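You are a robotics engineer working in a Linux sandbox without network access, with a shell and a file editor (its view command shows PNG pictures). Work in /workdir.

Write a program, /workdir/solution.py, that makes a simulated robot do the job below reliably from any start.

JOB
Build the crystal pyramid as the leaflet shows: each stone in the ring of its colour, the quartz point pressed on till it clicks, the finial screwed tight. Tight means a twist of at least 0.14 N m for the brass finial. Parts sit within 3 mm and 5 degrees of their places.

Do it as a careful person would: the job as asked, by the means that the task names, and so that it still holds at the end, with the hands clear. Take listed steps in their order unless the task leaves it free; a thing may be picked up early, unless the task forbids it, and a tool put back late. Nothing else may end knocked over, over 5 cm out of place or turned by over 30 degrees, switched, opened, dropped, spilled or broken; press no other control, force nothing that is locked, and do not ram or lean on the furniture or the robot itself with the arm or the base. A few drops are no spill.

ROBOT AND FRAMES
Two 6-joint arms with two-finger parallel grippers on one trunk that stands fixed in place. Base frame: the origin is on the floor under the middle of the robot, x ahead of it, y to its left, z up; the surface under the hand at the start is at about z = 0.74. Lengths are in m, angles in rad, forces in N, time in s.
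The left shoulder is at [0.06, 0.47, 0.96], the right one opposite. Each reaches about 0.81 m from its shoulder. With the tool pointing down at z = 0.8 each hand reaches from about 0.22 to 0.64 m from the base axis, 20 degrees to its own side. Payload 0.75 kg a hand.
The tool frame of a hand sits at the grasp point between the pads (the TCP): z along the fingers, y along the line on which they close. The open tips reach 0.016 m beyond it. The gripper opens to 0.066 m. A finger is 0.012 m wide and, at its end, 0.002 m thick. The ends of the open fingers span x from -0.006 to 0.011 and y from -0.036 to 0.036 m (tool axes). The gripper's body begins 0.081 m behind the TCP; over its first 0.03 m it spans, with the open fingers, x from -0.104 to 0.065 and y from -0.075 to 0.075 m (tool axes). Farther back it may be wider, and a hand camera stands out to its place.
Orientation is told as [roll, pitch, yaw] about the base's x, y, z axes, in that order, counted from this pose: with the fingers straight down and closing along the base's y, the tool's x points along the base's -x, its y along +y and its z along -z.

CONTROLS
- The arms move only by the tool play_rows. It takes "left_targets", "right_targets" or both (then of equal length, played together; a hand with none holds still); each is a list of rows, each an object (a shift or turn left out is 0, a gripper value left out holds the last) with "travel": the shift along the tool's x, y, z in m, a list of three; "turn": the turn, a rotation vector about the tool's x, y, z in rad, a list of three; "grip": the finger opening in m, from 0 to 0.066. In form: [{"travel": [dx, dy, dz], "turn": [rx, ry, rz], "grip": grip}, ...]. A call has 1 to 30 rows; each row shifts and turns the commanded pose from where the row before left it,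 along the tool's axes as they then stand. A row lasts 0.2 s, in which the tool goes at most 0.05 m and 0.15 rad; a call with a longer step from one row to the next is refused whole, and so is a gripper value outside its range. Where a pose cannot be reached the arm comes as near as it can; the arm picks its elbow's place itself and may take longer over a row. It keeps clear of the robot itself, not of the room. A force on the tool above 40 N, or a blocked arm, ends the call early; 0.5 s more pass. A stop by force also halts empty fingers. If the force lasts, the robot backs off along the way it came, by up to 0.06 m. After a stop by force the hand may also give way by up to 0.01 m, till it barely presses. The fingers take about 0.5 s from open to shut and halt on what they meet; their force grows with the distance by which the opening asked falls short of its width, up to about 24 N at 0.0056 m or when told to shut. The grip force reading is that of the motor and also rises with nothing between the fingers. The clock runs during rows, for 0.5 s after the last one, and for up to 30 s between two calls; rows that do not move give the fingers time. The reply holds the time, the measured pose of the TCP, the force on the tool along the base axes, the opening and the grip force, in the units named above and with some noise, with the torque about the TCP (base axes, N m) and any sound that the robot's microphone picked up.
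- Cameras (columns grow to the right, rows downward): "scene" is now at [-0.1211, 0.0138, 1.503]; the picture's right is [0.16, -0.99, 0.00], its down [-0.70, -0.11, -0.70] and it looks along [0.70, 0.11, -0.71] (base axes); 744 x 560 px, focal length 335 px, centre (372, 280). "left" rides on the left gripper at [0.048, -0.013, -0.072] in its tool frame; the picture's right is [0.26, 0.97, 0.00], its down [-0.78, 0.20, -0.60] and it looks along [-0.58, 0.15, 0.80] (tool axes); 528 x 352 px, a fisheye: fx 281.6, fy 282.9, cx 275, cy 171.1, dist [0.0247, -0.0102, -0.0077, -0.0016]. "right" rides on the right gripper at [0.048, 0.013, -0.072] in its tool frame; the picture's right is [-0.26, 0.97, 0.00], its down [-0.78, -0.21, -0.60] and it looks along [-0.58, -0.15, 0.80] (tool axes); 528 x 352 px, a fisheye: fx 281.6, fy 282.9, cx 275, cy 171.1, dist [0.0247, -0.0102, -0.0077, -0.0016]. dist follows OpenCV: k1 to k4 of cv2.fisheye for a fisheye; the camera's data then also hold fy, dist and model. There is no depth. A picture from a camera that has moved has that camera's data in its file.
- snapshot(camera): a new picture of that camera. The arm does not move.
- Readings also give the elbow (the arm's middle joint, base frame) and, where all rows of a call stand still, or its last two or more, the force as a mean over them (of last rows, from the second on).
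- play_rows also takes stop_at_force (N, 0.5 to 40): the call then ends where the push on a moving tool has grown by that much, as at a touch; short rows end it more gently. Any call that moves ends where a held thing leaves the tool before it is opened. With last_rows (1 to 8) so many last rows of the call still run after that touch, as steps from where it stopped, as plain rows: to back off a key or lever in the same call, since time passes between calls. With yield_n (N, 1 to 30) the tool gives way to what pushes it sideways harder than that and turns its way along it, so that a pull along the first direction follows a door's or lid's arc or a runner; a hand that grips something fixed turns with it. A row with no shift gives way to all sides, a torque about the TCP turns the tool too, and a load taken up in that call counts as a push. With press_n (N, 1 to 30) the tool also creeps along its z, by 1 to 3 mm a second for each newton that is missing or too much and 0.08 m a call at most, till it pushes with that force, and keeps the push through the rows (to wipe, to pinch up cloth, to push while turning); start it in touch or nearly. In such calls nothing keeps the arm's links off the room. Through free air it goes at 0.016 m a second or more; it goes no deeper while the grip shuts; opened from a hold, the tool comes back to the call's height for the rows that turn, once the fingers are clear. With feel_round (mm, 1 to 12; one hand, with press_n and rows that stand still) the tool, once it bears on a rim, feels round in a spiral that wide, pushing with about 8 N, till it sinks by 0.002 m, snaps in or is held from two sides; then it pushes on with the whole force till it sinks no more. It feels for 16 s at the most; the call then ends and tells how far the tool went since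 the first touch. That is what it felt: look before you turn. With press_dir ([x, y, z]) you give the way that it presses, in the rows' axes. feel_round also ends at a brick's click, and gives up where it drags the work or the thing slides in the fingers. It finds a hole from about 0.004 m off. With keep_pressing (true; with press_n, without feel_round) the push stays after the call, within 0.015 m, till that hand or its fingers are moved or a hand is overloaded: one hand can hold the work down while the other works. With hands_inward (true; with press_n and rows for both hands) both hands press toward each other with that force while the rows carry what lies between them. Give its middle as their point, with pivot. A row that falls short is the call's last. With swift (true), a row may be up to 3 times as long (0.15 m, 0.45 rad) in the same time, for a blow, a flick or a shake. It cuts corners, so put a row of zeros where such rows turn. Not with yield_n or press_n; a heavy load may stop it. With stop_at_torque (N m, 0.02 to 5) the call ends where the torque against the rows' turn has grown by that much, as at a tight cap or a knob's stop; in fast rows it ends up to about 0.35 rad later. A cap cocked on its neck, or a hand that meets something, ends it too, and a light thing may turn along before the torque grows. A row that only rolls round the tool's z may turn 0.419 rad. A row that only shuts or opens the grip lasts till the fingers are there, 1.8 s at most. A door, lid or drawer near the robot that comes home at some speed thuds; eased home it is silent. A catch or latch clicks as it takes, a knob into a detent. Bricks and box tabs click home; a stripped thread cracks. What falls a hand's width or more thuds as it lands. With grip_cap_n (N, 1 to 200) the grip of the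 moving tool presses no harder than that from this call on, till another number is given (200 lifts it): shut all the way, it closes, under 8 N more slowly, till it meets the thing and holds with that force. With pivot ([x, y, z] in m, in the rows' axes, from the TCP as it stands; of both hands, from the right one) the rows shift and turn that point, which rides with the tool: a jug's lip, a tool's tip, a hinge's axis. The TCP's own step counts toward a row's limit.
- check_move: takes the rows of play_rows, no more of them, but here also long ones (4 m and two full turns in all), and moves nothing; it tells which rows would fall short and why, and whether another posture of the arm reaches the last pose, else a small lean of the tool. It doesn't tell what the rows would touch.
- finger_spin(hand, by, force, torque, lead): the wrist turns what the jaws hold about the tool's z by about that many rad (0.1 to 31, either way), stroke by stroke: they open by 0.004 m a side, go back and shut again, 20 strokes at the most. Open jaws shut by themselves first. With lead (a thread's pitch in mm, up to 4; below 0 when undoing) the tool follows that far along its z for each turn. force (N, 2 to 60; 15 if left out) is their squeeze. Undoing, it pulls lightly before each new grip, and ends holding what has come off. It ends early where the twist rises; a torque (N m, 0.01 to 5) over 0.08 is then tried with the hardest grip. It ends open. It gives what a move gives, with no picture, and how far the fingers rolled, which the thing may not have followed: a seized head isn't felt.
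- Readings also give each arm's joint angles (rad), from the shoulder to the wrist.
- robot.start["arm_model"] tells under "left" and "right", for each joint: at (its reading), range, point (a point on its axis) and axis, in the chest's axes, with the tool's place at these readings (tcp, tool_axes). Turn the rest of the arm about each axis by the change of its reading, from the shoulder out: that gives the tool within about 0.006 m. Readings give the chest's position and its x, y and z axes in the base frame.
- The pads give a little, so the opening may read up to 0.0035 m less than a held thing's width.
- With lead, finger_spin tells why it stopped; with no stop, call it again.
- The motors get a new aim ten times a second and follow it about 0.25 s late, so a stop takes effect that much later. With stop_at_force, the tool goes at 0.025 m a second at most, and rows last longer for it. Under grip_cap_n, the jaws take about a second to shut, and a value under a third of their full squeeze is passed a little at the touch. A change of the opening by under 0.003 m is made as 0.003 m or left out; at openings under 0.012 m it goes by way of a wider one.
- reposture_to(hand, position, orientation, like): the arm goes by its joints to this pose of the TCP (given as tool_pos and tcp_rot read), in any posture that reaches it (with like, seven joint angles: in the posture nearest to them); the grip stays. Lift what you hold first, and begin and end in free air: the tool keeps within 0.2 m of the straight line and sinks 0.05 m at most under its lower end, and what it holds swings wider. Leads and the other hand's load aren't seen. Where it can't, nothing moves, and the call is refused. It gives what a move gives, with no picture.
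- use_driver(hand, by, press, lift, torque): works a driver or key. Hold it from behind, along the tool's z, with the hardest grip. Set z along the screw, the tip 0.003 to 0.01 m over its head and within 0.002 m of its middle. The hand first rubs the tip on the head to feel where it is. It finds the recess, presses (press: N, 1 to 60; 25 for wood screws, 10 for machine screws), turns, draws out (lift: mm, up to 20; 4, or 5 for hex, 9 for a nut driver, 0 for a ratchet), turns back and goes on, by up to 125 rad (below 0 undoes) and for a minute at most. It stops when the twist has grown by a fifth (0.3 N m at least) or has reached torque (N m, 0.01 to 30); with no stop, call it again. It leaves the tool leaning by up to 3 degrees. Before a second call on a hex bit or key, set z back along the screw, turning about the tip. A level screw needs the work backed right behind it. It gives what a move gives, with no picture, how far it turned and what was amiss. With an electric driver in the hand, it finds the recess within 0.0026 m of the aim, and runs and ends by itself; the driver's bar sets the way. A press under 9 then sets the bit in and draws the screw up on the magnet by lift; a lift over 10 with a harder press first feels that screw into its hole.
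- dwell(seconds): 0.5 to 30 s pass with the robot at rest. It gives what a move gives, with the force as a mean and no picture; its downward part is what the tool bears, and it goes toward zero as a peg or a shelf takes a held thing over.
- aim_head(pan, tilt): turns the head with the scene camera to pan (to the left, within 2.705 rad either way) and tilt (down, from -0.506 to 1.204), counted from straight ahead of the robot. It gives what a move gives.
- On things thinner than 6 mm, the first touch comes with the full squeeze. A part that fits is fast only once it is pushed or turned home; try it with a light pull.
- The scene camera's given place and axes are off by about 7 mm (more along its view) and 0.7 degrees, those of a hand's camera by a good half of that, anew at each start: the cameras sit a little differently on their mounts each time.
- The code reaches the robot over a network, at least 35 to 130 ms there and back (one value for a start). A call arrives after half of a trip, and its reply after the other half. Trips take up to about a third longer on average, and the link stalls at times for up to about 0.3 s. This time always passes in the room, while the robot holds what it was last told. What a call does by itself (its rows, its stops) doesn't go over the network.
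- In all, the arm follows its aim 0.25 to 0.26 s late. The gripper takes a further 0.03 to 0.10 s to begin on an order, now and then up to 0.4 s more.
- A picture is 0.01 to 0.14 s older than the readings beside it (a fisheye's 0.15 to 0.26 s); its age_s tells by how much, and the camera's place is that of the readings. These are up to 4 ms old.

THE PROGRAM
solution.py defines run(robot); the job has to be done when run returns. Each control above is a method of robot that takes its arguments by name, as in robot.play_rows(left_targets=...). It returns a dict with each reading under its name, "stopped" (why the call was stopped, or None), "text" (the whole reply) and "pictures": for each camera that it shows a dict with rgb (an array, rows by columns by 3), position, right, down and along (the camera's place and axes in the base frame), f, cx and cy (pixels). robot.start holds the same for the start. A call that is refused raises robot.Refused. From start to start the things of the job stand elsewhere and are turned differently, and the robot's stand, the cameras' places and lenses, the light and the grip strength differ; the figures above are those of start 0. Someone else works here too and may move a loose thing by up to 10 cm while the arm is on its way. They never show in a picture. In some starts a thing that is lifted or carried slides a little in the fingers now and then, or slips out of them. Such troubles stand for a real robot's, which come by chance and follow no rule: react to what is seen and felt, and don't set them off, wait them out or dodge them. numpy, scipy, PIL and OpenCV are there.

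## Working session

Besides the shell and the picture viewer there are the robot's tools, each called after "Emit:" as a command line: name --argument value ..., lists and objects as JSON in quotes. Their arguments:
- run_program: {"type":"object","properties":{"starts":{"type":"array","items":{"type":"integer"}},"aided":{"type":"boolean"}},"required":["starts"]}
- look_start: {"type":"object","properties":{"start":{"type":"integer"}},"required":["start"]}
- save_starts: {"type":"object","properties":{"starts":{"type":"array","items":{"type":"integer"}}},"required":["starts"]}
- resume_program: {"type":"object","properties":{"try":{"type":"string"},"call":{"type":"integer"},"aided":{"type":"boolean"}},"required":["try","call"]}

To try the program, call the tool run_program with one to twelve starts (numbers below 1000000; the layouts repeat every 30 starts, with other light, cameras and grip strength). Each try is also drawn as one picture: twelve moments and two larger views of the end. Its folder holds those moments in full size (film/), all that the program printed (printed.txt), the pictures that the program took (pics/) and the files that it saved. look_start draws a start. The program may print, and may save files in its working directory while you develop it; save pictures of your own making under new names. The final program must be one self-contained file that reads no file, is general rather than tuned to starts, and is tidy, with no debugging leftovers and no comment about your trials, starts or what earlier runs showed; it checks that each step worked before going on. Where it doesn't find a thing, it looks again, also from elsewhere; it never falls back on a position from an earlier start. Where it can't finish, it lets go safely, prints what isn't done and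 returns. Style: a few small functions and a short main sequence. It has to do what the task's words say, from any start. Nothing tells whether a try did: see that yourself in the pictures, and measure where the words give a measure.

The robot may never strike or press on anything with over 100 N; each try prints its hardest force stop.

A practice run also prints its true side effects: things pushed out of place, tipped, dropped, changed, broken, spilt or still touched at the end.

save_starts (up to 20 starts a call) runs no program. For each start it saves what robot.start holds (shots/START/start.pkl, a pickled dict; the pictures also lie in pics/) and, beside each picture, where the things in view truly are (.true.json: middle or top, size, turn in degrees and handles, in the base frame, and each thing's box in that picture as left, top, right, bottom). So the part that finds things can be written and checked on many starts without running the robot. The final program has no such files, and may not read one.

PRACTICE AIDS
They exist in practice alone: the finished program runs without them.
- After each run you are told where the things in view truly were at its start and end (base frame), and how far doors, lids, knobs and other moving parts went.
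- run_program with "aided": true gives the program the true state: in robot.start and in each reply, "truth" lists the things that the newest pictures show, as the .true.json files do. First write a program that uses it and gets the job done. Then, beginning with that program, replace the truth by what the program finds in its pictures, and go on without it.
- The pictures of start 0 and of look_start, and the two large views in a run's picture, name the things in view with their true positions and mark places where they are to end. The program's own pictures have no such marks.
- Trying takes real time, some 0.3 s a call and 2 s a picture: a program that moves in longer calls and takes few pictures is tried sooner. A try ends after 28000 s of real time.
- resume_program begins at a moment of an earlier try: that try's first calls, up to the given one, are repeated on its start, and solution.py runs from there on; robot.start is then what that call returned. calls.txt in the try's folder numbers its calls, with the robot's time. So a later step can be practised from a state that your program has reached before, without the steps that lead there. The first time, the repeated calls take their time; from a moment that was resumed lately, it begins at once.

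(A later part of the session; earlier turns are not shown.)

```bash
cd /workdir && cat src/h_bench.py src/k_job.py
```

```text
# ---------------------------------------------------------------------------------------------- the bench

LEVEL = np.cos(np.radians(5))
LOW, HIGH = np.array([0.15, -0.6]), np.array([0.82, 0.68])
OWN_BODY = np.concatenate([block_points(0.1, 0.16, -0.6, 0.6, 0.1)[::3] + (0, 0, TABLE)]
                          + [ring(0.075, 24) + (0.06, 0.47 * side, z) for side in (1, -1) for z in np.arange(0.86, 1.05, 0.02)])


def best_first(pairs):
    return sorted(pairs, key=lambda pair: -pair[0])


def cheapest_first(pairs):
    return sorted(pairs, key=lambda pair: pair[0])


def upright(pose):
    return yawed(heading(pose[:, 0]), (*pose[:2, 3], TABLE))


def rested(part, pose):
    """The pose, made quite upright or level if the part nearly stands on the table, or a peg nearly lies on it or on the plinth.

    A stone whose foot is hidden in its pocket seems to lean more than it can.
    """
    middle = carry(pose, np.array([0, 0, part.height / 2]))
    for level in (TABLE, TABLE + 0.026):
        if part.shape in RACKED and abs(pose[2, 2]) < 0.1 and abs(middle[2] - part.width / 2 - level) < 0.004:
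            return frame((*middle[:2], level)) @ part.lying([heading(-pose[:, 2])])[0]
    if part.shape in STONE.values() and 0.5 < pose[2, 2] < np.cos(0.42):
        return frame(carry(pose, part.pinch), 0.42 * unit(np.cross((0, 0, 1), pose[:3, 2]))) @ frame(-part.pinch)
    return upright(pose) if pose[2, 2] > 0.98 and abs(pose[2, 3] - TABLE) < 0.003 else pose


def longest_run(values):
    """The first and last index of the stretch with the greatest sum."""
    sums = np.cumsum(values)
    last = (sums - np.minimum.accumulate(sums)).argmax()
    return np.array([sums[:last + 1].argmin(), last])


class Bench:
    """What is known of the table and of the things on it."""

    def __init__(self, robot):
        self.robot, self.arms = robot, [Arm(robot, 'left'), Arm(robot, 'right')]
        self.plinth = Part('plinth', PLINTH, (0, 81.6, 24), 22, order=4, aims=RIM_AIMS)
        self.rack, self.parts = Part('rack', RACK, order=1), kit()
        self.roof = self.parts[-2]
        self.clutter, self.mat, self.head_error, self.berth = OWN_BODY, None, np.eye(4), np.zeros(2)
        self.sightings, self.plinth_poses = [], []

    def other(self, arm):
        return self.arms[arm is self.arms[0]]

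    def things(self, *but):
        return [thing for thing in (self.plinth, self.rack, *self.parts) if thing.pose is not None and thing not in but]

    def loose(self, *but):
        return [part for part in self.things(self.plinth, self.rack, *but) if not part.seated]

    def fallen(self):
        """The loose parts that lie on or over the plinth."""
        return [part for part in self.loose() if np.abs(carry(inv(self.plinth.pose), part.skin)[:, :2]).max(1).min() < 0.09]

    def exposed(self):
        """The seated parts that no later one shuts in."""
        return [part for k, part in enumerate(self.parts) if part.seated
                and not any(later.seated and later.shape is LIDS.get(part.shape, PYRAMID) for later in self.parts[k + 1:])]

    def obstacles(self, *but):
        return [self.clutter] + [thing.skin for thing in self.things(*but)]

    def known(self, *but):
        return np.concatenate([np.zeros((0, 3))] + self.obstacles(*but)[1:])

    def mouth(self, part):
        """The pose at which a part meets its mate."""
        return raised(self.plinth.pose @ part.seat, part.depth)

    def intrudes(self, part, pose):
        """Tells whether a part at a pose would be deep in the plinth, or a round one inside another part."""
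        points = carry(pose, part.shape.skin)
        middle, others = points.mean(0), self.things(part, self.plinth, self.rack) if part.order > 4 else []
        return gaps_to_blocks(PLINTH.blocks, carry(inv(self.plinth.pose), points)).min() < -0.011 or in_sight(middle, points, others, -0.002).mean() < 0.8

    def put(self, thing, pose):
        """Notes where a thing is; what is seated on the plinth goes with it."""
        thing.pose = upright(pose) if thing is self.plinth else pose
        for part in self.parts:
            if part.seated and all(part is not arm.load for arm in self.arms):
                part.pose = self.plinth.pose @ part.seat

    def head_picture(self):
        data = self.robot.snapshot(camera='scene')['pictures']['scene']
        axes = Rotation.from_matrix(np.array([data['right'], data['down'], data['along']]).T)
        picture = Picture(data, self.head_error @ frame(data['position'], axes.as_rotvec()))
        picture.classify(mat_colour([picture]))
        return picture

    def map_table(self, pictures):
        """Finds the mat, and takes whatever hides the wood beside or behind it as a heap to keep clear of."""
        survey = Survey(pictures, LOW, HIGH, self.known())
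        mat, wood, places = survey.layer(0, ('mat',)), survey.layer(0, ('wood',)), survey.grid
        middle = (np.abs(places - (0.44, 0.05)) < (0.1, 0.33))[..., ::-1]
        (x0, x1), (y0, y1) = (longest_run((mat * middle[..., k:k + 1]).sum(1 - k) @ (1, -0.6)) * survey.CELL + LOW[k] for k in (0, 1))
        self.mat = np.array([(x0, y0), (x1, y0), (x1, y1), (x0, y1)])
        outside = (places[..., 0] > x0 + 0.05) & ((places < (x0, y0)) | (places > (x1, y1))).any(2)
        hidden = cv2.morphologyEx((outside & (wood @ (1, -0.2) < 0)).astype('u1'), cv2.MORPH_OPEN, np.ones((5, 5)))
        depth = cv2.distanceTransform(cv2.morphologyEx(hidden, cv2.MORPH_CLOSE, np.ones((15, 15))), cv2.DIST_L2, 3) * survey.CELL
        heap = np.dstack([places, TABLE + np.minimum(3 * depth, 0.2)])[::4, ::4]
        self.clutter = np.r_[OWN_BODY, heap[(depth[::4, ::4] > 0) & (depth[::4, ::4] < 0.1)]]
        self.arms[0].left_bound = max(y1 + 0.27, 0.6)

    def weigh(self, thing, pictures, guess, loose=False, shape=None):
        """Fits a resting thing to some pictures, starting from a guess. Gives the weight of the evidence and the pose."""
        shape, others, points = shape or thing.shape, self.things(thing), carry(guess, thing.shape.skin)
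        lean = 0.25 if loose else 0.04 if thing.shape in RACKED else 0.002
        spread, foot = [0.01, 0.01, 0.008 if loose else 0.001, lean, lean, 0.1], frame((*points[:, :2].mean(0), points[:, 2].min()))
        if shape in STONE.values() and norm((foot - self.mouth(thing))[:2, 3]) < 0.035:
            share, pose = fit_colour(pictures, shape, guess, spread, self.mouth(thing)[:3, 3], self.known(thing, self.plinth))
            return share * (1 + fit(pictures, shape, pose, [0.002] * 3 + [0.1] * 3, others, (4, 3, 2, 2))[1]) / 2, pose
        radii = (12, 8, 6, 4, 3, 2, 2)[len(pictures) > 3:]
        pose, quality, _ = fit(pictures, shape, guess, spread, others, radii, inv(guess) @ foot)
        return quality * colour_match(pictures, shape, pose, others), pose

    def search(self, thing, pictures, stances, about=None, shape=None):
        """Searches the table, or the part of it about a pose, for a thing. Gives pairs of evidence and pose, the best first."""
        low, high = (LOW, HIGH) if about is None else (about[:2, 3] - 0.15, about[:2, 3] + 0.15)
        likely, found = list(Survey(pictures, low, high, self.known(thing)).search(shape or thing.shape, stances, 4)), []
        for score, rough in likely:
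            if score >= 0.6 * likely[0][0]:
                evidence, pose = self.weigh(thing, pictures, rough, shape=shape)
                found.append((evidence * min(score / 0.4, 1), pose))
        return best_first(found)

    def either_way(self, part, pictures, guess):
        """Weighs a loose part at a guessed pose and turned end for end. It is more likely upright."""
        found = []
        for start in (guess, guess @ pitched(np.pi, (0, 0, part.height))):
            evidence, pose = self.weigh(part, pictures, start, loose=True)
            found.append((0 if self.intrudes(part, pose) else evidence + 0.03 * pose[2, 2], pose))
        return best_first(found)[0]

    def search_build(self, part, pictures):
        """Searches over and about the plinth for a part that may lean or hang there. Gives pairs of evidence and pose."""
        middle, known = self.plinth.pose[:2, 3], self.known(part, self.plinth, self.rack)
        alike = np.concatenate([carry(thing.pose, thing.shape.skin_of(part.shape.colour)) for thing in self.things(part)])
        likely = list(Survey(pictures, middle - 0.2, middle + 0.2, known, alike).roam(part.shape, 4))
        return best_first(self.either_way(part, pictures, rough) for score, rough in likely if score > 0.7 * likely[0][0])

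    def spot(self, thing, pictures):
        """Brings a resting thing's pose up to date from close pictures; it may have been moved some way."""
        evidence, pose = self.weigh(thing, pictures, thing.pose)
        if evidence < 0.45:
            stances = [frame((*-thing.pose[:2, 3], -TABLE)) @ thing.pose] if thing.order > 4 else thing.stances
            evidence, pose = best_first([(1.2 * evidence, pose)] + self.search(thing, pictures, stances, thing.pose))[0]
        if evidence < 0.3:
            raise Trouble(f'the {thing.name} is not where it was')
        self.put(thing, pose)

    def spot_plinth(self, picture):
        """The plinth's pose as a close picture shows it, which takes up what is left of the arm's error there.

        If the frames hide its edges, it is enough that the pyramid frame shows where it should be.
        """
        others = self.things(self.plinth) + [arm for arm in self.arms if arm.mount is not picture.mount]
        for _ in range(2):
            pose, quality, _ = fit([picture], PLINTH, self.plinth.pose, [0.003, 0.003, 0.001, 0.004, 0.004, 0.02], others, (14, 10, 6, 4, 3, 2, 2))
            if quality > 0.45:
                self.put(self.plinth, pose)
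                return pose
            if self.roof.seated and self.near_seat(self.roof, self.plinth.pose @ self.roof.seat, [picture]) is not None:
                return self.plinth.pose
            self.spot(self.plinth, [picture])
        raise Trouble('the plinth does not show clearly')

    def near_seat(self, part, seat, pictures, play=0.0012):
        """Fits a part near a seat; it may rock in a hole, or be wedged in its mouth or on its pins. Gives its pose, or None."""
        others, spread = self.things(part), [play, play, 0.001 if part.fast else 0.004] + [20 * play] * 2 + [0.04]
        hole = frame((0, 0, 0.018 - part.seat[2, 3]))
        fits = [fit(pictures, part.shape, seat, spread, others, radii + (8, 6, 4, 3, 2, 2), hole) for radii in ((), (18, 12))]
        best, mouth = max(fits, key=lambda result: result[1]), seat @ frame((0, 0, part.depth))
        if part.shape in STONE.values() and spill(pictures, part.shape, best[0], mouth[:3, 3]) > 0.065:
            return None
        if best[1] < (0.75 if mouth[2, 3] < TABLE + 0.028 else 0.66 * (part is self.roof)):
            wedged = [mouth @ frame(turn=lean * axis) @ frame((0, 0, -sunk)) for lean, sunk in ((0.12, 0.007), (0.3, 0.005)) for axis in ring(1, 8)]
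            rival = challenge(best, 10 + 2 * len(pictures), pictures, part.shape, wedged, [play, play, 0.002, 0.08, 0.08, 0.01], others, mouth)
            best = best if part is self.roof and rival[0][2, 2] > LEVEL else rival
        pose, quality, _ = best
        return pose if quality > 0.42 and quality + colour_match(pictures, part.shape, pose, others) > 0.95 else None

    def finial_seat(self, plinth, pictures):
        """The finial's seat on the pyramid frame, which can sway and twist on its posts."""
        roof = self.near_seat(self.roof, plinth @ self.roof.seat, pictures)
        if roof is None or (roof[2, 2] < LEVEL and not self.parts[-1].seated):
            raise Trouble('the pyramid frame is out of place')
        return roof @ inv(self.roof.seat) @ self.parts[-1].seat

    def check_seat(self, part, pictures):
        """Notes whether some pictures show a part seated, and fitted. A tight finial is where the frame under it is."""
        gauge = self.roof if part.shape is FINIAL and part.fast else part
        seat = self.plinth.pose @ gauge.seat
        pose = self.near_seat(gauge, seat, pictures)
        if pose is None and part.fast and part.shape in FASTENED:
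            pose = seat
        part.pose, part.seated, part.fitted = None, False, False
        if pose is not None:
            part.pose, astray = pose @ inv(gauge.seat) @ part.seat, carry(pose, gauge.shape.skin) - carry(seat, gauge.shape.skin)
            straight = norm(astray, axis=1).max() < 0.003
            part.seated = straight or part.shape in FASTENED or (astray[:, 2].max() < 0.003 and part.shape not in STONE.values())
            part.fitted = straight and part.fast


class Floor:
    """How far each place on the table is from some obstacles and from a line round the mat and the strip left of it."""
    CELL = 0.003

    def __init__(self, mat, clouds):
        self.free = np.zeros(((HIGH - LOW) / self.CELL).astype(int), 'u1')
        corners = np.array(self.cells(mat + [(0, 0), (0, 0), (0, 0.09), (0, 0.09)]))[::-1].T.astype('i4')
        cv2.polylines(cv2.fillConvexPoly(self.free, corners, 1), [corners], True, 1, int(0.04 / self.CELL))
        self.free[self.cells(np.concatenate(clouds))] = 0
        self.gaps = cv2.distanceTransform(self.free, cv2.DIST_L2, 3) * self.CELL

    def cells(self, points):
        cells = np.clip(np.round((points[..., :2] - LOW) / self.CELL).astype(int), 0, np.array(self.free.shape) - 1)
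        return cells[..., 0], cells[..., 1]

    def room(self, places, points):
        """For each place, the least gap of some points set about it."""
        return self.gaps[self.cells(places[:, None, :2] + points[:, :2])].min(1)


# ---------------------------------------------------------------------------------------------- the job

def calibrate(bench, arms, count):
    """Shows the plinth to each hand's camera from several sides, and works out the arms' errors. Gives the pictures."""
    taken = []
    for arm in arms:
        views = most_unlike(arm, clear_views(bench, arm, carry(bench.plinth.pose, CENTRE * MM), (0.915, 0.98)), count)
        pictures = [look_from(bench, arm, view) for view in views]
        if arm.mat is None:
            arm.mount = arm.lens = find_mount(arm, pictures)
            arm.mat = mat_colour(pictures)
            for picture in pictures:
                picture.mount = arm.mount
                picture.classify(arm.mat)
        taken += [(arm, picture) for picture in pictures]
    bench.plinth_poses.append(bench.plinth.pose)
    unused = list(taken)
    for _ in range(3):
        for arm, picture in list(unused):
            picture.pose = arm.pose_at(picture.joints) @ arm.lens
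            pose, quality, information = find_plinth(picture, bench.plinth.pose, bench.things(bench.plinth))
            if quality > 0.65:
                bench.sightings.append((arm, picture.joints, len(bench.plinth_poses) - 1, inv(picture.pose) @ pose, information))
                unused.remove((arm, picture))
        bench.put(bench.plinth, solve_offsets(bench.arms, bench.sightings, bench.plinth_poses)[-1])
    for arm, picture in taken:
        picture.pose = arm.pose_at(picture.joints) @ arm.lens
    return [picture for _, picture in taken]


def get_bearings(bench):
    """Calibrates the arms and the head on the plinth, and finds everything on the table."""
    plinth, rack = bench.plinth, bench.rack
    for arm in bench.arms:
        arm.reposture(arm.joints_for(arm.rest_pose()))
    bench.robot.aim_head(pan=0.05, tilt=0.9)
    head = bench.head_picture()
    rough = bench.search(plinth, [head], plinth.stances)[0][1]
    bench.put(plinth, rough)
    bench.map_table([head])
    pictures = calibrate(bench, bench.arms[::-1], 7)
    bench.head_error = plinth.pose @ inv(fit([head], PLINTH, rough, [0.01] * 5 + [0.02], radii=(3, 2, 2))[0]) @ bench.head_error
    pictures += look_around(bench)
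    rack.pose = upright(bench.search(rack, pictures, rack.stances, shape=FULL_RACK)[0][1])
    for part, slot in zip([part for part in bench.parts if part.shape in RACKED], RACK_SLOTS):
        part.pose = rack.pose @ frame(np.array(slot) * MM)
    for part in sorted(bench.parts, key=lambda part: (part.order > 4, part.shape in (DISC, QUARTZ))):
        if part.pose is None:
            evidence, pose = bench.search(part, pictures, part.stances)[0]
            part.pose = upright(pose) if evidence > 0.15 else None
    bench.map_table(pictures)


def look_at_seat(bench, part):
    """Checks from close by how a part sits on the plinth."""
    part.pose = bench.plinth.pose @ part.seat
    bench.check_seat(part, look_at(bench, part, 3) or look_at_plinth(bench))


def look_at_plinth(bench):
    pictures = look_at(bench, bench.plinth, 3)
    if not pictures:
        raise Trouble('there is no clear view of the plinth')
    bench.spot(bench.plinth, pictures)
    return pictures


def confirm(bench, part, pictures):
    """Checks how a part sits on the plinth, and looks again if it seems amiss."""
    bench.check_seat(part, pictures)
    if not part.fitted:
        look_at_seat(bench, part)


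def inspect(bench):
    pictures = look_at_plinth(bench)
    for part in bench.exposed():
        confirm(bench, part, pictures)


def look_for(bench, part, pictures):
    """Searches everywhere for a part that has gone, standing or lying, and looks closely at the likeliest places."""
    stances, found = part.stances + part.lying(np.linspace(0, 2 * np.pi, 48, endpoint=False)), []
    guesses = bench.search(part, pictures, stances)[:3] + bench.search_build(part, pictures)[:2]
    guesses += [bench.weigh(part, pictures, part.last_rest)] if part.last_rest is not None else []
    for _, guess in best_first((evidence * part.trust(pose), pose) for evidence, pose in guesses if evidence > 0.08):
        part.pose = guess
        evidence, pose = bench.either_way(part, look_at(bench, part, 2) or pictures, guess)
        found += [(evidence * part.trust(pose), rested(part, pose))] if evidence > 0.35 else []
        if found and found[-1][0] > 0.55:
            break
    part.pose = best_first(found)[0][1] if found else None


def take_off(bench, part):
    """Takes a fallen part off the plinth, or else a frame that shuts it in. Tells whether it could."""
    for mover in [part] + [lid for lid in bench.exposed()[::-1] if lid.order == 4]:
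        if Planner(bench, mover, TOLL).ferrying().arm:
            ferry(bench, mover)
            return True
    return False


def take_stock(bench):
    """Looks the table over, finds again whatever is no longer where it was, and takes off what has fallen on the plinth."""
    pictures = look_around(bench)
    bench.spot(bench.plinth, pictures)
    close = look_at_plinth(bench)
    for part in bench.loose():
        evidence, pose = bench.weigh(part, pictures + close, part.pose)
        if evidence < 0.25 or norm(pose[:3, 3] - part.pose[:3, 3]) > 0.008 or part.trust(part.pose) < 1:
            part.last_rest, part.pose = part.pose, None
    for part in bench.parts[::-1]:
        if part in bench.exposed():
            confirm(bench, part, close)
        elif part.pose is None and part.shunned:
            look_at_seat(bench, part)
        if part.pose is None:
            look_for(bench, part, pictures + close)
        if part in bench.fallen() and take_off(bench, part):
            return take_stock(bench)


def draw_plinth_near(bench):
    """Clears a way and slides the plinth to where the left arm reaches all over it."""
    arm, plinth = bench.arms[0], bench.plinth
    planner = Planner(bench, plinth, TOLL)
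    plan = planner.sliding(arm) if norm(plinth.pose[:2, 3] - bench.berth) > 0.03 else NO_PLAN
    if plan.arm and norm(plan.goal[-1][:2, 3] - plinth.pose[:2, 3]) > 0.02:
        route = plan.goal
        clear_way(planner, plan, route[3:])
        pick(bench, arm, plinth, plan.grasp)
        arm.steer([step for before, after in zip(route, route[1:]) for step in between(before @ inv(arm.hold), after @ inv(arm.hold), 0.008)])
        bench.put(plinth, plinth.pose)
        let_go(bench, arm)
    if norm(plinth.pose[:2, 3] - bench.plinth_poses[-1][:2, 3]) > 0.02:
        calibrate(bench, [arm], 6)
    bench.berth = plinth.pose[:2, 3]


def bring(bench, part):
    """Gets a part within reach, and seats it. Gives the arm that holds it and the arm that watches it."""
    draw_plinth_near(bench)
    ideal = Planner(bench, part).seating(ideal=True)
    for patience in (4.5, 6, 8, 50):
        plan = Planner(bench, part).seating()
        if plan.cost < ideal.cost + patience:
            lift(bench, plan, part)
            return plan.arm, insert(bench, plan.arm, plan.goal)
        ferry(bench, part)
    raise Trouble(f'the {part.name} cannot be brought to its place')


def straighten(bench, part):
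    """Takes hold of a seated part again, and sets it straight. Gives the arm that holds it and the arm that watches it."""
    _, arm, grasp, _ = Planner(bench, part).seating()
    if arm is None:
        raise Trouble(f'the {part.name} cannot be gripped again')
    pick(bench, arm, part, grasp)
    home = bench.plinth.pose @ part.seat @ inv(arm.hold)
    arm.steer(between(arm.pose, raised(home, arm.pose[2, 3] - home[2, 3]), 0.0015))
    return arm, arm


def fit_part(bench, part):
    """Seats a part, makes it fast, and checks how it sits. What is left of a lean after two more tries is put up with."""
    for tries in range(3):
        if part.pose is None:
            raise Trouble(f'the {part.name} is not to be seen')
        arm, watcher = straighten(bench, part) if part.seated else bring(bench, part)
        part.fast = part.fast or (click_home(arm) if part.shape is QUARTZ else screw_tight(bench, arm))
        let_go(bench, arm)
        picture = watcher.picture()
        as_seen = bench.spot_plinth(picture)
        picture.pose = bench.plinth.pose @ inv(as_seen) @ picture.pose
        confirm(bench, part, [picture])
        if part.fitted or (tries == 2 and part.seated and part.fast):
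            part.fitted = True
            return
    raise Trouble(f'the {part.name} does not sit right')


def fit_parts(bench, count):
    """Sees to it that the first so many parts are fitted, in the leaflet's order."""
    for part in bench.parts[:count]:
        if not part.fitted:
            fit_part(bench, part)


def persist(bench, step, *details):
    """Does a step; after a trouble it frees the hands, takes stock and tries again."""
    for attempt in range(10):
        try:
            if attempt and bench.rack.pose is not None:
                for arm in bench.arms:
                    put_aside(bench, arm)
                take_stock(bench)
            return step(bench, *details)
        except (Trouble, bench.robot.Refused) as trouble:
            print(f'Trouble: {trouble}.')
    raise Trouble('too many tries have failed')


def build(bench):
    """Fits one part after the other; before the frames go on and at the end, the work is looked over and mended."""
    for count in range(1, len(bench.parts) + 1):
        persist(bench, fit_parts, count)
        if count == len(bench.parts) or bench.parts[count].shape is TIE:
            persist(bench, inspect)
            persist(bench, fit_parts, count)


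def run(robot):
    bench = Bench(robot)
    with contextlib.suppress(Trouble):
        persist(bench, get_bearings)
        build(bench)
    for step, arm in itertools.product((put_aside, park), bench.arms):
        with contextlib.suppress(Trouble, robot.Refused):
            step(bench, arm)
    amiss = [part.name for part in bench.parts if not part.fitted]
    print(f'Not done: {", ".join(amiss)}.' if amiss else 'The pyramid is built.')
```

```bash
cd /workdir && cat src/a_poses.py src/b_shapes.py src/c_kit.py
```

```text
"""Builds the crystal pyramid.

Lengths are in metres unless a table says millimetres; poses are 4x4 matrices in the base frame.
"""
import collections
import contextlib
import copy
import itertools

import cv2
import numpy as np
from numpy.linalg import inv, norm
from scipy.linalg import block_diag
from scipy.ndimage import gaussian_filter, map_coordinates
from scipy.optimize import differential_evolution, least_squares
from scipy.spatial import KDTree
from scipy.spatial.transform import Rotation

TABLE = 0.74
MM = 0.001
DOWN = np.diag([-1.0, 1, -1, 1])


class Trouble(Exception):
    """A step did not work."""


# ---------------------------------------------------------------------------------------------- poses

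def frame(place=(0, 0, 0), turn=(0, 0, 0)):
    pose = np.eye(4)
    pose[:3, :3] = cv2.Rodrigues(np.array(turn, float))[0]
    pose[:3, 3] = place
    return pose


def yawed(angle, place=(0, 0, 0)):
    return frame(place, (0, 0, angle))


def pitched(angle, place=(0, 0, 0)):
    return frame(place, (0, angle, 0))


def pointing(azimuth, tilt, place=(0, 0, 0)):
    """A tool pose whose camera faces the azimuth, with the fingers tilted from straight down towards it."""
    return yawed(azimuth, place) @ pitched(-tilt) @ DOWN


def raised(pose, height):
    return frame((0, 0, height)) @ pose


def screw(pose):
    """The shift and the rotation vector of a pose, as six numbers."""
    return np.r_[pose[:3, 3], Rotation.from_matrix(pose[:3, :3]).as_rotvec()]


def between(start, end, step):
    """Poses along the straight way from start to end, a step or less apart."""
    change = screw(inv(start) @ end)
    count = int(max(norm(change[:3]), 0.15 * norm(change[3:])) / step) + 1
    return [start @ frame(change[:3] * k / count, change[3:] * k / count) for k in range(1, count + 1)]


def carry(pose, points):
    return points @ pose[:3, :3].T + pose[:3, 3]


def unit(vectors):
    return vectors / np.maximum(norm(vectors, axis=-1, keepdims=True), 1e-12)


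def heading(vector):
    return np.arctan2(vector[1], vector[0])


def turns(count, span=2 * np.pi):
    return [yawed(span * k / count) for k in range(count)]


def ring(radius, count):
    angles = (np.arange(count) + 0.5) * 2 * np.pi / count
    return radius * np.c_[np.cos(angles), np.sin(angles), np.zeros(count)]


def fourfold(x, y, z=0.0):
    return [carry(turn, np.array([x, y, z])) for turn in turns(4)]


# ---------------------------------------------------------------------------------------------- shapes

class Shape:
    """A rigid thing, given in millimetres: cone frusta, and edges and colours on its flat faces."""

    def __init__(self, solids=(), marks=(), spots=(), slab=None):
        self.colours = [solid[0] for solid in solids]
        self.solids = np.array([np.r_[a, b, ra, rb] for _, a, b, ra, rb in solids]).reshape(-1, 8) * MM
        self.marks = np.concatenate([np.zeros((0, 6)), *marks]) * MM
        self.rims = np.concatenate([np.zeros((0, 6)), *map(rim_edges, self.solids)])
        self.skin = np.concatenate([np.zeros((0, 3)), *map(skin_points, self.solids)])
        self.spots = [(colour, np.array(place) * MM) for colour, place in spots]
        self.blocks = [] if slab is None else [box_planes(*slab[:4], 0, slab[4]) * (1, 1, 1, MM)]
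        if slab is not None:
            self.skin = np.r_[self.skin, block_points(*np.array(slab) * MM)]
        if not spots:
            self.spots = [(colour, place) for colour, solid in zip(self.colours, self.solids) for place in core_points(solid)]
        self.colour = max((colour for colour, _ in self.spots), key=[colour for colour, _ in self.spots].count, default=None)

    def skin_of(self, colour):
        return np.concatenate([np.zeros((0, 3))] + [skin_points(solid) for own, solid in zip(self.colours, self.solids) if own == colour])

    def hides(self, eye, rays, margin):
        return meets_solids(self.solids, eye, rays, margin) | meets_blocks(self.blocks, eye, rays)


def lathe(colour, profile, at=(0, 0)):
    """Frusta through a list of (height, radius)."""
    return [(colour, (*at[:2], z0), (*at[:2], z1), r0, r1) for (z0, r0), (z1, r1) in zip(profile, profile[1:]) if z1 > z0]


def dome(height, radius, start=0.0):
    return [(height + radius * np.sin(a), radius * np.cos(a)) for a in np.arange(start, np.pi / 2 + 0.01, np.pi / 12)]


def circle(centre, radius, count=20):
    """Edge samples: rows of place and direction."""
    around = ring(1.0, count)
    return np.c_[centre + radius * around, np.cross((0, 0, 1), around)]


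def polygon(corners, count=24):
    steps = np.linspace(0.04, 0.96, count)[:, None]
    return np.concatenate([np.c_[a + steps * (b - a), np.tile(unit(b - a), (count, 1))]
                           for a, b in zip(np.array(corners, float), np.roll(corners, -1, 0))])


def axes_of(solid):
    axis = unit(solid[3:6] - solid[:3])
    across = unit(np.cross(axis, (0, 1, 0) if abs(axis[2]) > 0.9 else (0, 0, 1)))
    return np.array([across, np.cross(axis, across), axis])


def rim_edges(solid):
    axes = axes_of(solid)
    rims = [(end, circle(0, radius, int(radius / 0.0003) + 1)) for end, radius in ((solid[:3], solid[6]), (solid[3:6], solid[7]))]
    return np.concatenate([np.c_[end + rim[:, :3] @ axes, rim[:, 3:] @ axes] for end, rim in rims])


def sections(solid, spacing):
    count = int(norm(solid[3:6] - solid[:3]) / spacing) + 1
    for share in (np.arange(count) + 0.5) / count:
        yield solid[:3] + share * (solid[3:6] - solid[:3]), solid[6] + share * (solid[7] - solid[6])


def skin_points(solid):
    return np.concatenate([middle + ring(radius, 5 + int(radius / 0.0015)) @ axes_of(solid) for middle, radius in sections(solid, 0.005)])


def core_points(solid):
    return np.concatenate([middle + ring(0.7 * radius, int(radius / 0.002)) @ axes_of(solid) if radius > 0.007 else middle[None]
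                           for middle, radius in sections(solid, 0.012)])


def slab_points(x0, x1, y0, y1, top, spacing=0.007):
    xs, ys = np.meshgrid(*[np.linspace(a, b, int((b - a) / spacing) + 2) for a, b in ((x0, x1), (y0, y1))])
    return np.c_[xs.ravel(), ys.ravel(), np.full(xs.size, top)]


def block_points(x0, x1, y0, y1, top):
    lid = slab_points(x0, x1, y0, y1, top)
    rim = lid[np.isin(lid[:, 0], (x0, x1)) | np.isin(lid[:, 1], (y0, y1))]
    return np.concatenate([lid] + [rim * (1, 1, share) for share in (0.1, 0.4, 0.7)])


def meets_solids(solids, eye, rays, margin=0.0):
    """Tells which of the stretches from eye to eye + ray pass through a frustum."""
    span = solids[:, 3:6] - solids[:, :3]
    length, axis, start = norm(span, axis=1), unit(span), eye - solids[:, :3]
    slope = (solids[:, 7] - solids[:, 6]) / length
    height, rise = (start * axis).sum(1), rays @ axis.T + 1e-12
    radius = solids[:, 6] + slope * height + margin
    a = (rays * rays).sum(1)[:, None] - rise ** 2 * (1 + slope ** 2)
    b = rays @ start.T - rise * (height + slope * radius)
    c = (start * start).sum(1) - height ** 2 - radius ** 2
    ends = (-margin - height) / rise, (length + margin - height) / rise
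    first, last = np.maximum(np.minimum(*ends), 0), np.minimum(np.maximum(*ends), 1)
    nearest = np.clip(-b / (a + 1e-15), first, last)
    inside = np.min([(a * t + 2 * b) * t + c for t in (first, last, nearest)], 0) < 0
    return (inside & (first < last)).any(1)


def side_edges(solid, eye):
    """The two lines along which a frustum's outline runs, seen from the eye."""
    axes, span = axes_of(solid), solid[3:6] - solid[:3]
    x, y, z = axes @ (eye - solid[:3])
    touch = (solid[6] + (solid[7] - solid[6]) / norm(span) * z) / max(np.hypot(x, y), 1e-9)
    if abs(touch) >= 1:
        return np.zeros((0, 6))
    angles = np.arctan2(y, x) + np.array([1, -1]) * np.arccos(touch)
    out = np.c_[np.cos(angles), np.sin(angles)] @ axes[:2]
    return np.concatenate([np.c_[middle + radius * out, unit(span + (solid[7] - solid[6]) * out)]
                           for middle, radius in sections(solid, 0.002)])


def box_planes(x0, x1, y0, y1, z0, z1):
    """A box as rows of outward normal and offset, in millimetres."""
    return np.c_[np.r_[-np.eye(3), np.eye(3)], [-x0, -y0, -z0, x1, y1, z1]]


def box_edges(box):
    """Points along the edges of a box that is given in millimetres."""
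    points = np.array(list(itertools.product(*(np.linspace(*box[k:k + 2], 7) for k in (0, 2, 4)))))
    return points[((points == box[::2]) | (points == box[1::2])).sum(1) >= 2] * MM


HAND_BOXES = [(-21, 21, -76, 76, -112, -81), (-32, 36, -40, 40, -260, -94), (20, 50, -17, 17, -92, -81), (-106, -20, -30, 30, -150, -100)]
FINGER_BOXES = [(-8, 12, -22, 22, -5, 17), (-20, 28, -40, 40, -81, -25)]
CAMERA_BOX = (-8, 8, -8, 8, -18, -3)
MOUNTS = {1: frame((0.0483, -0.0128, -0.0724), (-0.544, -0.4186, 1.2642)),
          -1: frame((0.0483, 0.0128, -0.0724), (-0.4487, -0.5822, 1.759))}
HAND_EDGES = np.concatenate([*map(box_edges, HAND_BOXES), *(carry(mount, box_edges(CAMERA_BOX))[::3] for mount in MOUNTS.values())])


def hand_blocks(opening, side=1):
    """The left (1) or right (-1) hand as convex blocks in the tool frame; the first four are the fingers."""
    blocks = []
    for finger in (1, -1):
        inner = (0, -1, -0.1, -1.3)
        wedge = [inner, (-1, 0, 0.365, 7.4), (1, 0, 0.39, 11.6), (0, 1, 0.47, 10.4), *box_planes(-25, 30, -1, 26, -81, 17)]
        knuckle = [inner, (1, 0, 0.9, 0), *box_planes(-20, 30.5, 0, 26, -81, -24)]
        for planes in (np.array(wedge, float), np.array(knuckle, float)):
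            planes[:, 3] += planes[:, 1] * opening / 2 / MM
            blocks.append(planes * (1, finger, 1, 1))
    camera = box_planes(*CAMERA_BOX)[:, :3] @ MOUNTS[side][:3, :3].T
    blocks += [*(box_planes(*box) for box in HAND_BOXES), np.c_[camera, box_planes(*CAMERA_BOX)[:, 3] + camera @ MOUNTS[side][:3, 3] / MM]]
    return [planes * (1, 1, 1, MM) / norm(planes[:, :3], axis=1, keepdims=True) for planes in blocks]


def meets_blocks(blocks, eye, rays, margin=0.0):
    """Tells which of the stretches from eye to eye + ray pass through a convex block."""
    met = np.zeros(len(rays), bool)
    for planes in blocks:
        rate = rays @ planes[:, :3].T + 1e-12
        crossing = (planes[:, 3] + margin - planes[:, :3] @ eye) / rate
        met |= np.where(rate < 0, crossing, 0).max(1).clip(0) < np.where(rate > 0, crossing, 1).min(1).clip(None, 1)
    return met


def gaps_to_blocks(blocks, points):
    return np.min([(points @ planes[:, :3].T - planes[:, 3]).max(1) for planes in blocks], 0)


HAND = Shape()
HAND.blocks, HAND.skin = hand_blocks(0.02), np.concatenate([HAND_EDGES, *map(box_edges, FINGER_BOXES)])


# ---------------------------------------------------------------------------------------------- the kit

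STONES = ('blue', 'pink', 'purple', 'green')
POCKETS, INNER, CORNERS = fourfold(60, 0, 26), fourfold(40, 40, 26), fourfold(72, 72, 26)
CENTRE = np.array([0, 0, 26.0])
HOLE_DEPTH, POCKET_DEPTH = 16, 9.5
RACK_SLOTS = [(0, 0, 6)] + [(0, 40 * k + 40, 6) for k in range(4)] + [(-44, 40 * k + 20, 6) for k in range(4)]


def post(length):
    return [(0, 6), (length, 6), (length, 3.5), (length + 8, 3.5), (length + 13, 1.5)]


def square_frame(places, bar_height, bar_radius, more=()):
    """Four eyes joined by bars."""
    eyes = [solid for place in places for solid in lathe('copper', [(0, 7.6), (12, 7.6)], place)]
    ends = [np.array([x, y, bar_height]) for x, y, _ in places]
    bars = [('copper', a + 7 * unit(b - a), b - 7 * unit(b - a), bar_radius, bar_radius) for a, b in zip(ends, np.roll(ends, 1, 0))]
    return Shape(eyes + bars + list(more), [circle(np.array([x, y, 12]), 4.9, 14) for x, y, _ in places])


def tube(colour, height, radius):
    wall = ring(max(0.7 * radius, 8.3), int(radius / 2))
    return Shape(lathe(colour, [(0, radius), (height, radius)]), [circle(np.array([0, 0, height]), 6.6, 16)],
                 [(colour, place + (0, 0, level)) for level in range(4, height, 8) for place in wall])


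PLINTH = Shape(
    marks=[polygon(fourfold(92, 92, 26))] + [circle(place, 6.55, 16) for place in [CENTRE, *INNER, *CORNERS]]
    + [circle(place, radius) for place in POCKETS for radius in (11.2, 15.2)],
    spots=[('walnut', place) for x, y in ((84, 84), (84, 55), (84, -55), (84, 20), (84, -20), (32, 0)) for place in fourfold(x, y, 26)]
    + [(colour, place + 13.2 * out) for colour, place in zip(STONES, POCKETS) for out in ring(1, 6)],
    slab=(-92, 92, -92, 92, 26))
RACK = Shape(marks=[polygon([(-62, -24, 18), (22, -24, 18), (22, 190, 18), (-62, 190, 18)])], slab=(-62, 22, -24, 190, 18))
FULL_RACK = Shape([solid for slot, top in zip(RACK_SLOTS, [66] + [106] * 4 + [56] * 4)
                   for solid in lathe('brass' if top == 66 else 'copper', [(18, 6), (top, 6)], slot)],
                  [RACK.marks / MM], slab=(-62, 22, -24, 190, 18))
SPINDLE = Shape(lathe('brass', [(0, 6), (60, 6)]))
DISC, COIL = tube('black', 10, 24.9), tube('copper', 24, 9.4)
QUARTZ = Shape(lathe('brass', [(0, 9.5), (12, 9.5)]) + lathe('white', [(12, 9), (33.4, 9), (46.3, 0.3)]))
TALL_POST, SHORT_POST = Shape(lathe('copper', post(100))), Shape(lathe('copper', post(50)))
RACKED = (SPINDLE, TALL_POST, SHORT_POST)
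STONE = {colour: Shape(lathe(colour, [(0, 9.4), (0.8, 9.85)] + dome(21.2, 9.85))) for colour in STONES}
TIE = square_frame(CORNERS, 6, 2.7)
PYRAMID = square_frame(INNER, 8, 2, [('copper', a, b, 3, 3) for a, b in zip(fourfold(34, 34, 8), fourfold(5, 5, 58))]
                       + lathe('copper', [(53, 9), (65, 9)]) + lathe('brass', [(65, 2.9), (76, 2.9)]))
FINIAL = Shape(lathe('brass', [(0, 7.9), (3, 10.8), (7, 13.1), (11, 13.8), (15, 13.7), (19, 12.5), (23, 9.8), (27.5, 0.5)]))
FASTENED = (QUARTZ, FINIAL)
# What shuts each part in; for the others it is the pyramid frame.
LIDS = {SPINDLE: DISC, DISC: COIL, COIL: QUARTZ, SHORT_POST: TIE, PYRAMID: FINIAL}

PAD = frame((0.0018, 0, 0.012))
TILTS = np.radians([-90, -45, -30, -20, -10, 0, 10, 20, 30, 40, 52, 90])
PLAIN_AIMS = [pointing(0, tilt) for tilt in TILTS]
ACROSS_AIMS = [pointing(0, tilt) @ frame((0, 0, -0.003)) for tilt in (-np.pi / 2, np.pi / 2)]
SHORT_AIMS = PLAIN_AIMS + [raised(aim, rise) for aim in ACROSS_AIMS for rise in (-0.02, 0.012)]
PEG_AIMS = SHORT_AIMS + [raised(aim, 0.017) for aim in PLAIN_AIMS[2:-1]]
LONG_AIMS = PEG_AIMS + [raised(aim, rise) for aim in ACROSS_AIMS for rise in (0.035, 0.056)]
STONE_AIMS = PLAIN_AIMS + [raised(pointing(0, tilt), rise) for tilt in np.radians([-90, -68, 68, 90]) for rise in (-0.004, -0.01)]
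RIM_AIMS = [pointing(azimuth, tilt) for azimuth in (0, np.pi) for tilt in TILTS[1:-1]]
# The tie frame only stays level when it is gripped across a corner, with one finger wedged between two bars.
CORNER_AIMS = [frame(turn=(-lean, lean, 0)) @ pointing(azimuth, tilt)
               for azimuth in (-np.pi / 4, 3 * np.pi / 4) for lean in (0.07, 0.13) for tilt in (0, -0.2, 0.2)]


class Part:
    """A thing of the job: how it can be gripped, where on the plinth it belongs, and where it is.

    In millimetres: pinch is the point between the pads, width what they grip, seat the place on the plinth,
    and depth the way from where the part meets its mate to its seat. It looks the same after 1 / order of a turn.
    It is seated once it rests on its mate, and fitted once it also stands straight and is fast.
    """

    def __init__(self, name, shape, pinch=(0, 0, 0), width=0, seat=(0, 0, 0), depth=0, order=24, aims=PLAIN_AIMS):
        self.name, self.shape, self.order = name, shape, order
        self.pinch, self.width, self.seat, self.depth = np.array(pinch) * MM, width * MM, frame(np.array(seat) * MM), depth * MM
        self.grips = [frame(self.pinch) @ aim @ inv(PAD) for aim in aims]
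        self.stances = turns(1) if order > 4 else turns(48) if shape.blocks else turns(24, np.pi / 2)
        self.height = shape.skin[:, 2].max()
        self.pose, self.last_rest, self.shunned, self.missed = None, None, [], []
        self.seated, self.fitted, self.fast = False, False, shape not in FASTENED

    @property
    def skin(self):
        return carry(self.pose, self.shape.skin)

    def trust(self, pose):
        """A factor that shrinks each time the fingers have not found the part at a pose."""
        return 0.7 ** sum(norm(carry(pose, self.shape.skin).mean(0) - place) < 0.015 for place in self.missed)

    def lying(self, azimuths):
        """The stances of a round part on its side, with its foot towards each azimuth."""
        on_side = pitched(-np.pi / 2, (self.height / 2, 0, self.shape.solids[:, 6:].max()))
        return [yawed(azimuth) @ on_side for azimuth in azimuths if self.order > 4 and self.shape is not DISC]


def kit():
    """The parts in the leaflet's order."""
    foot, sunk = 26 - HOLE_DEPTH, np.array([0, 0, HOLE_DEPTH])
    return [Part('spindle', SPINDLE, (0, 0, 30), 12, CENTRE - sunk, HOLE_DEPTH, aims=PEG_AIMS),
            Part('disc', DISC, (0, 0, 7), 50, CENTRE, foot + 34),
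            Part('coil', COIL, (0, 0, 13), 18.8, (0, 0, 36), foot + 24),
            Part('quartz point', QUARTZ, (0, 0, 18), 19, (0, 0, 61.5), 8.5),
            *(Part('tall post', TALL_POST, (0, 0, 36), 12, hole - sunk, HOLE_DEPTH, aims=LONG_AIMS) for hole in INNER),
            *(Part(colour + ' stone', STONE[colour], (0, 0, 20), 19.6, pocket - (0, 0, POCKET_DEPTH), POCKET_DEPTH, aims=STONE_AIMS)
              for colour, pocket in zip(STONES, POCKETS)),
            *(Part('short post', SHORT_POST, (0, 0, 32), 12, hole - sunk, HOLE_DEPTH, aims=SHORT_AIMS) for hole in CORNERS),
            Part('tie frame', TIE, (71, 71, 5.5), 18.8, (0, 0, foot + 50), 13, order=4, aims=CORNER_AIMS),
            Part('pyramid frame', PYRAMID, (0, 0, 61), 18, (0, 0, foot + 100), 13, order=4),
            Part('finial', FINIAL, (-1.8, 0, 13), 27.4, (0, 0, foot + 166.2), 10)]
```

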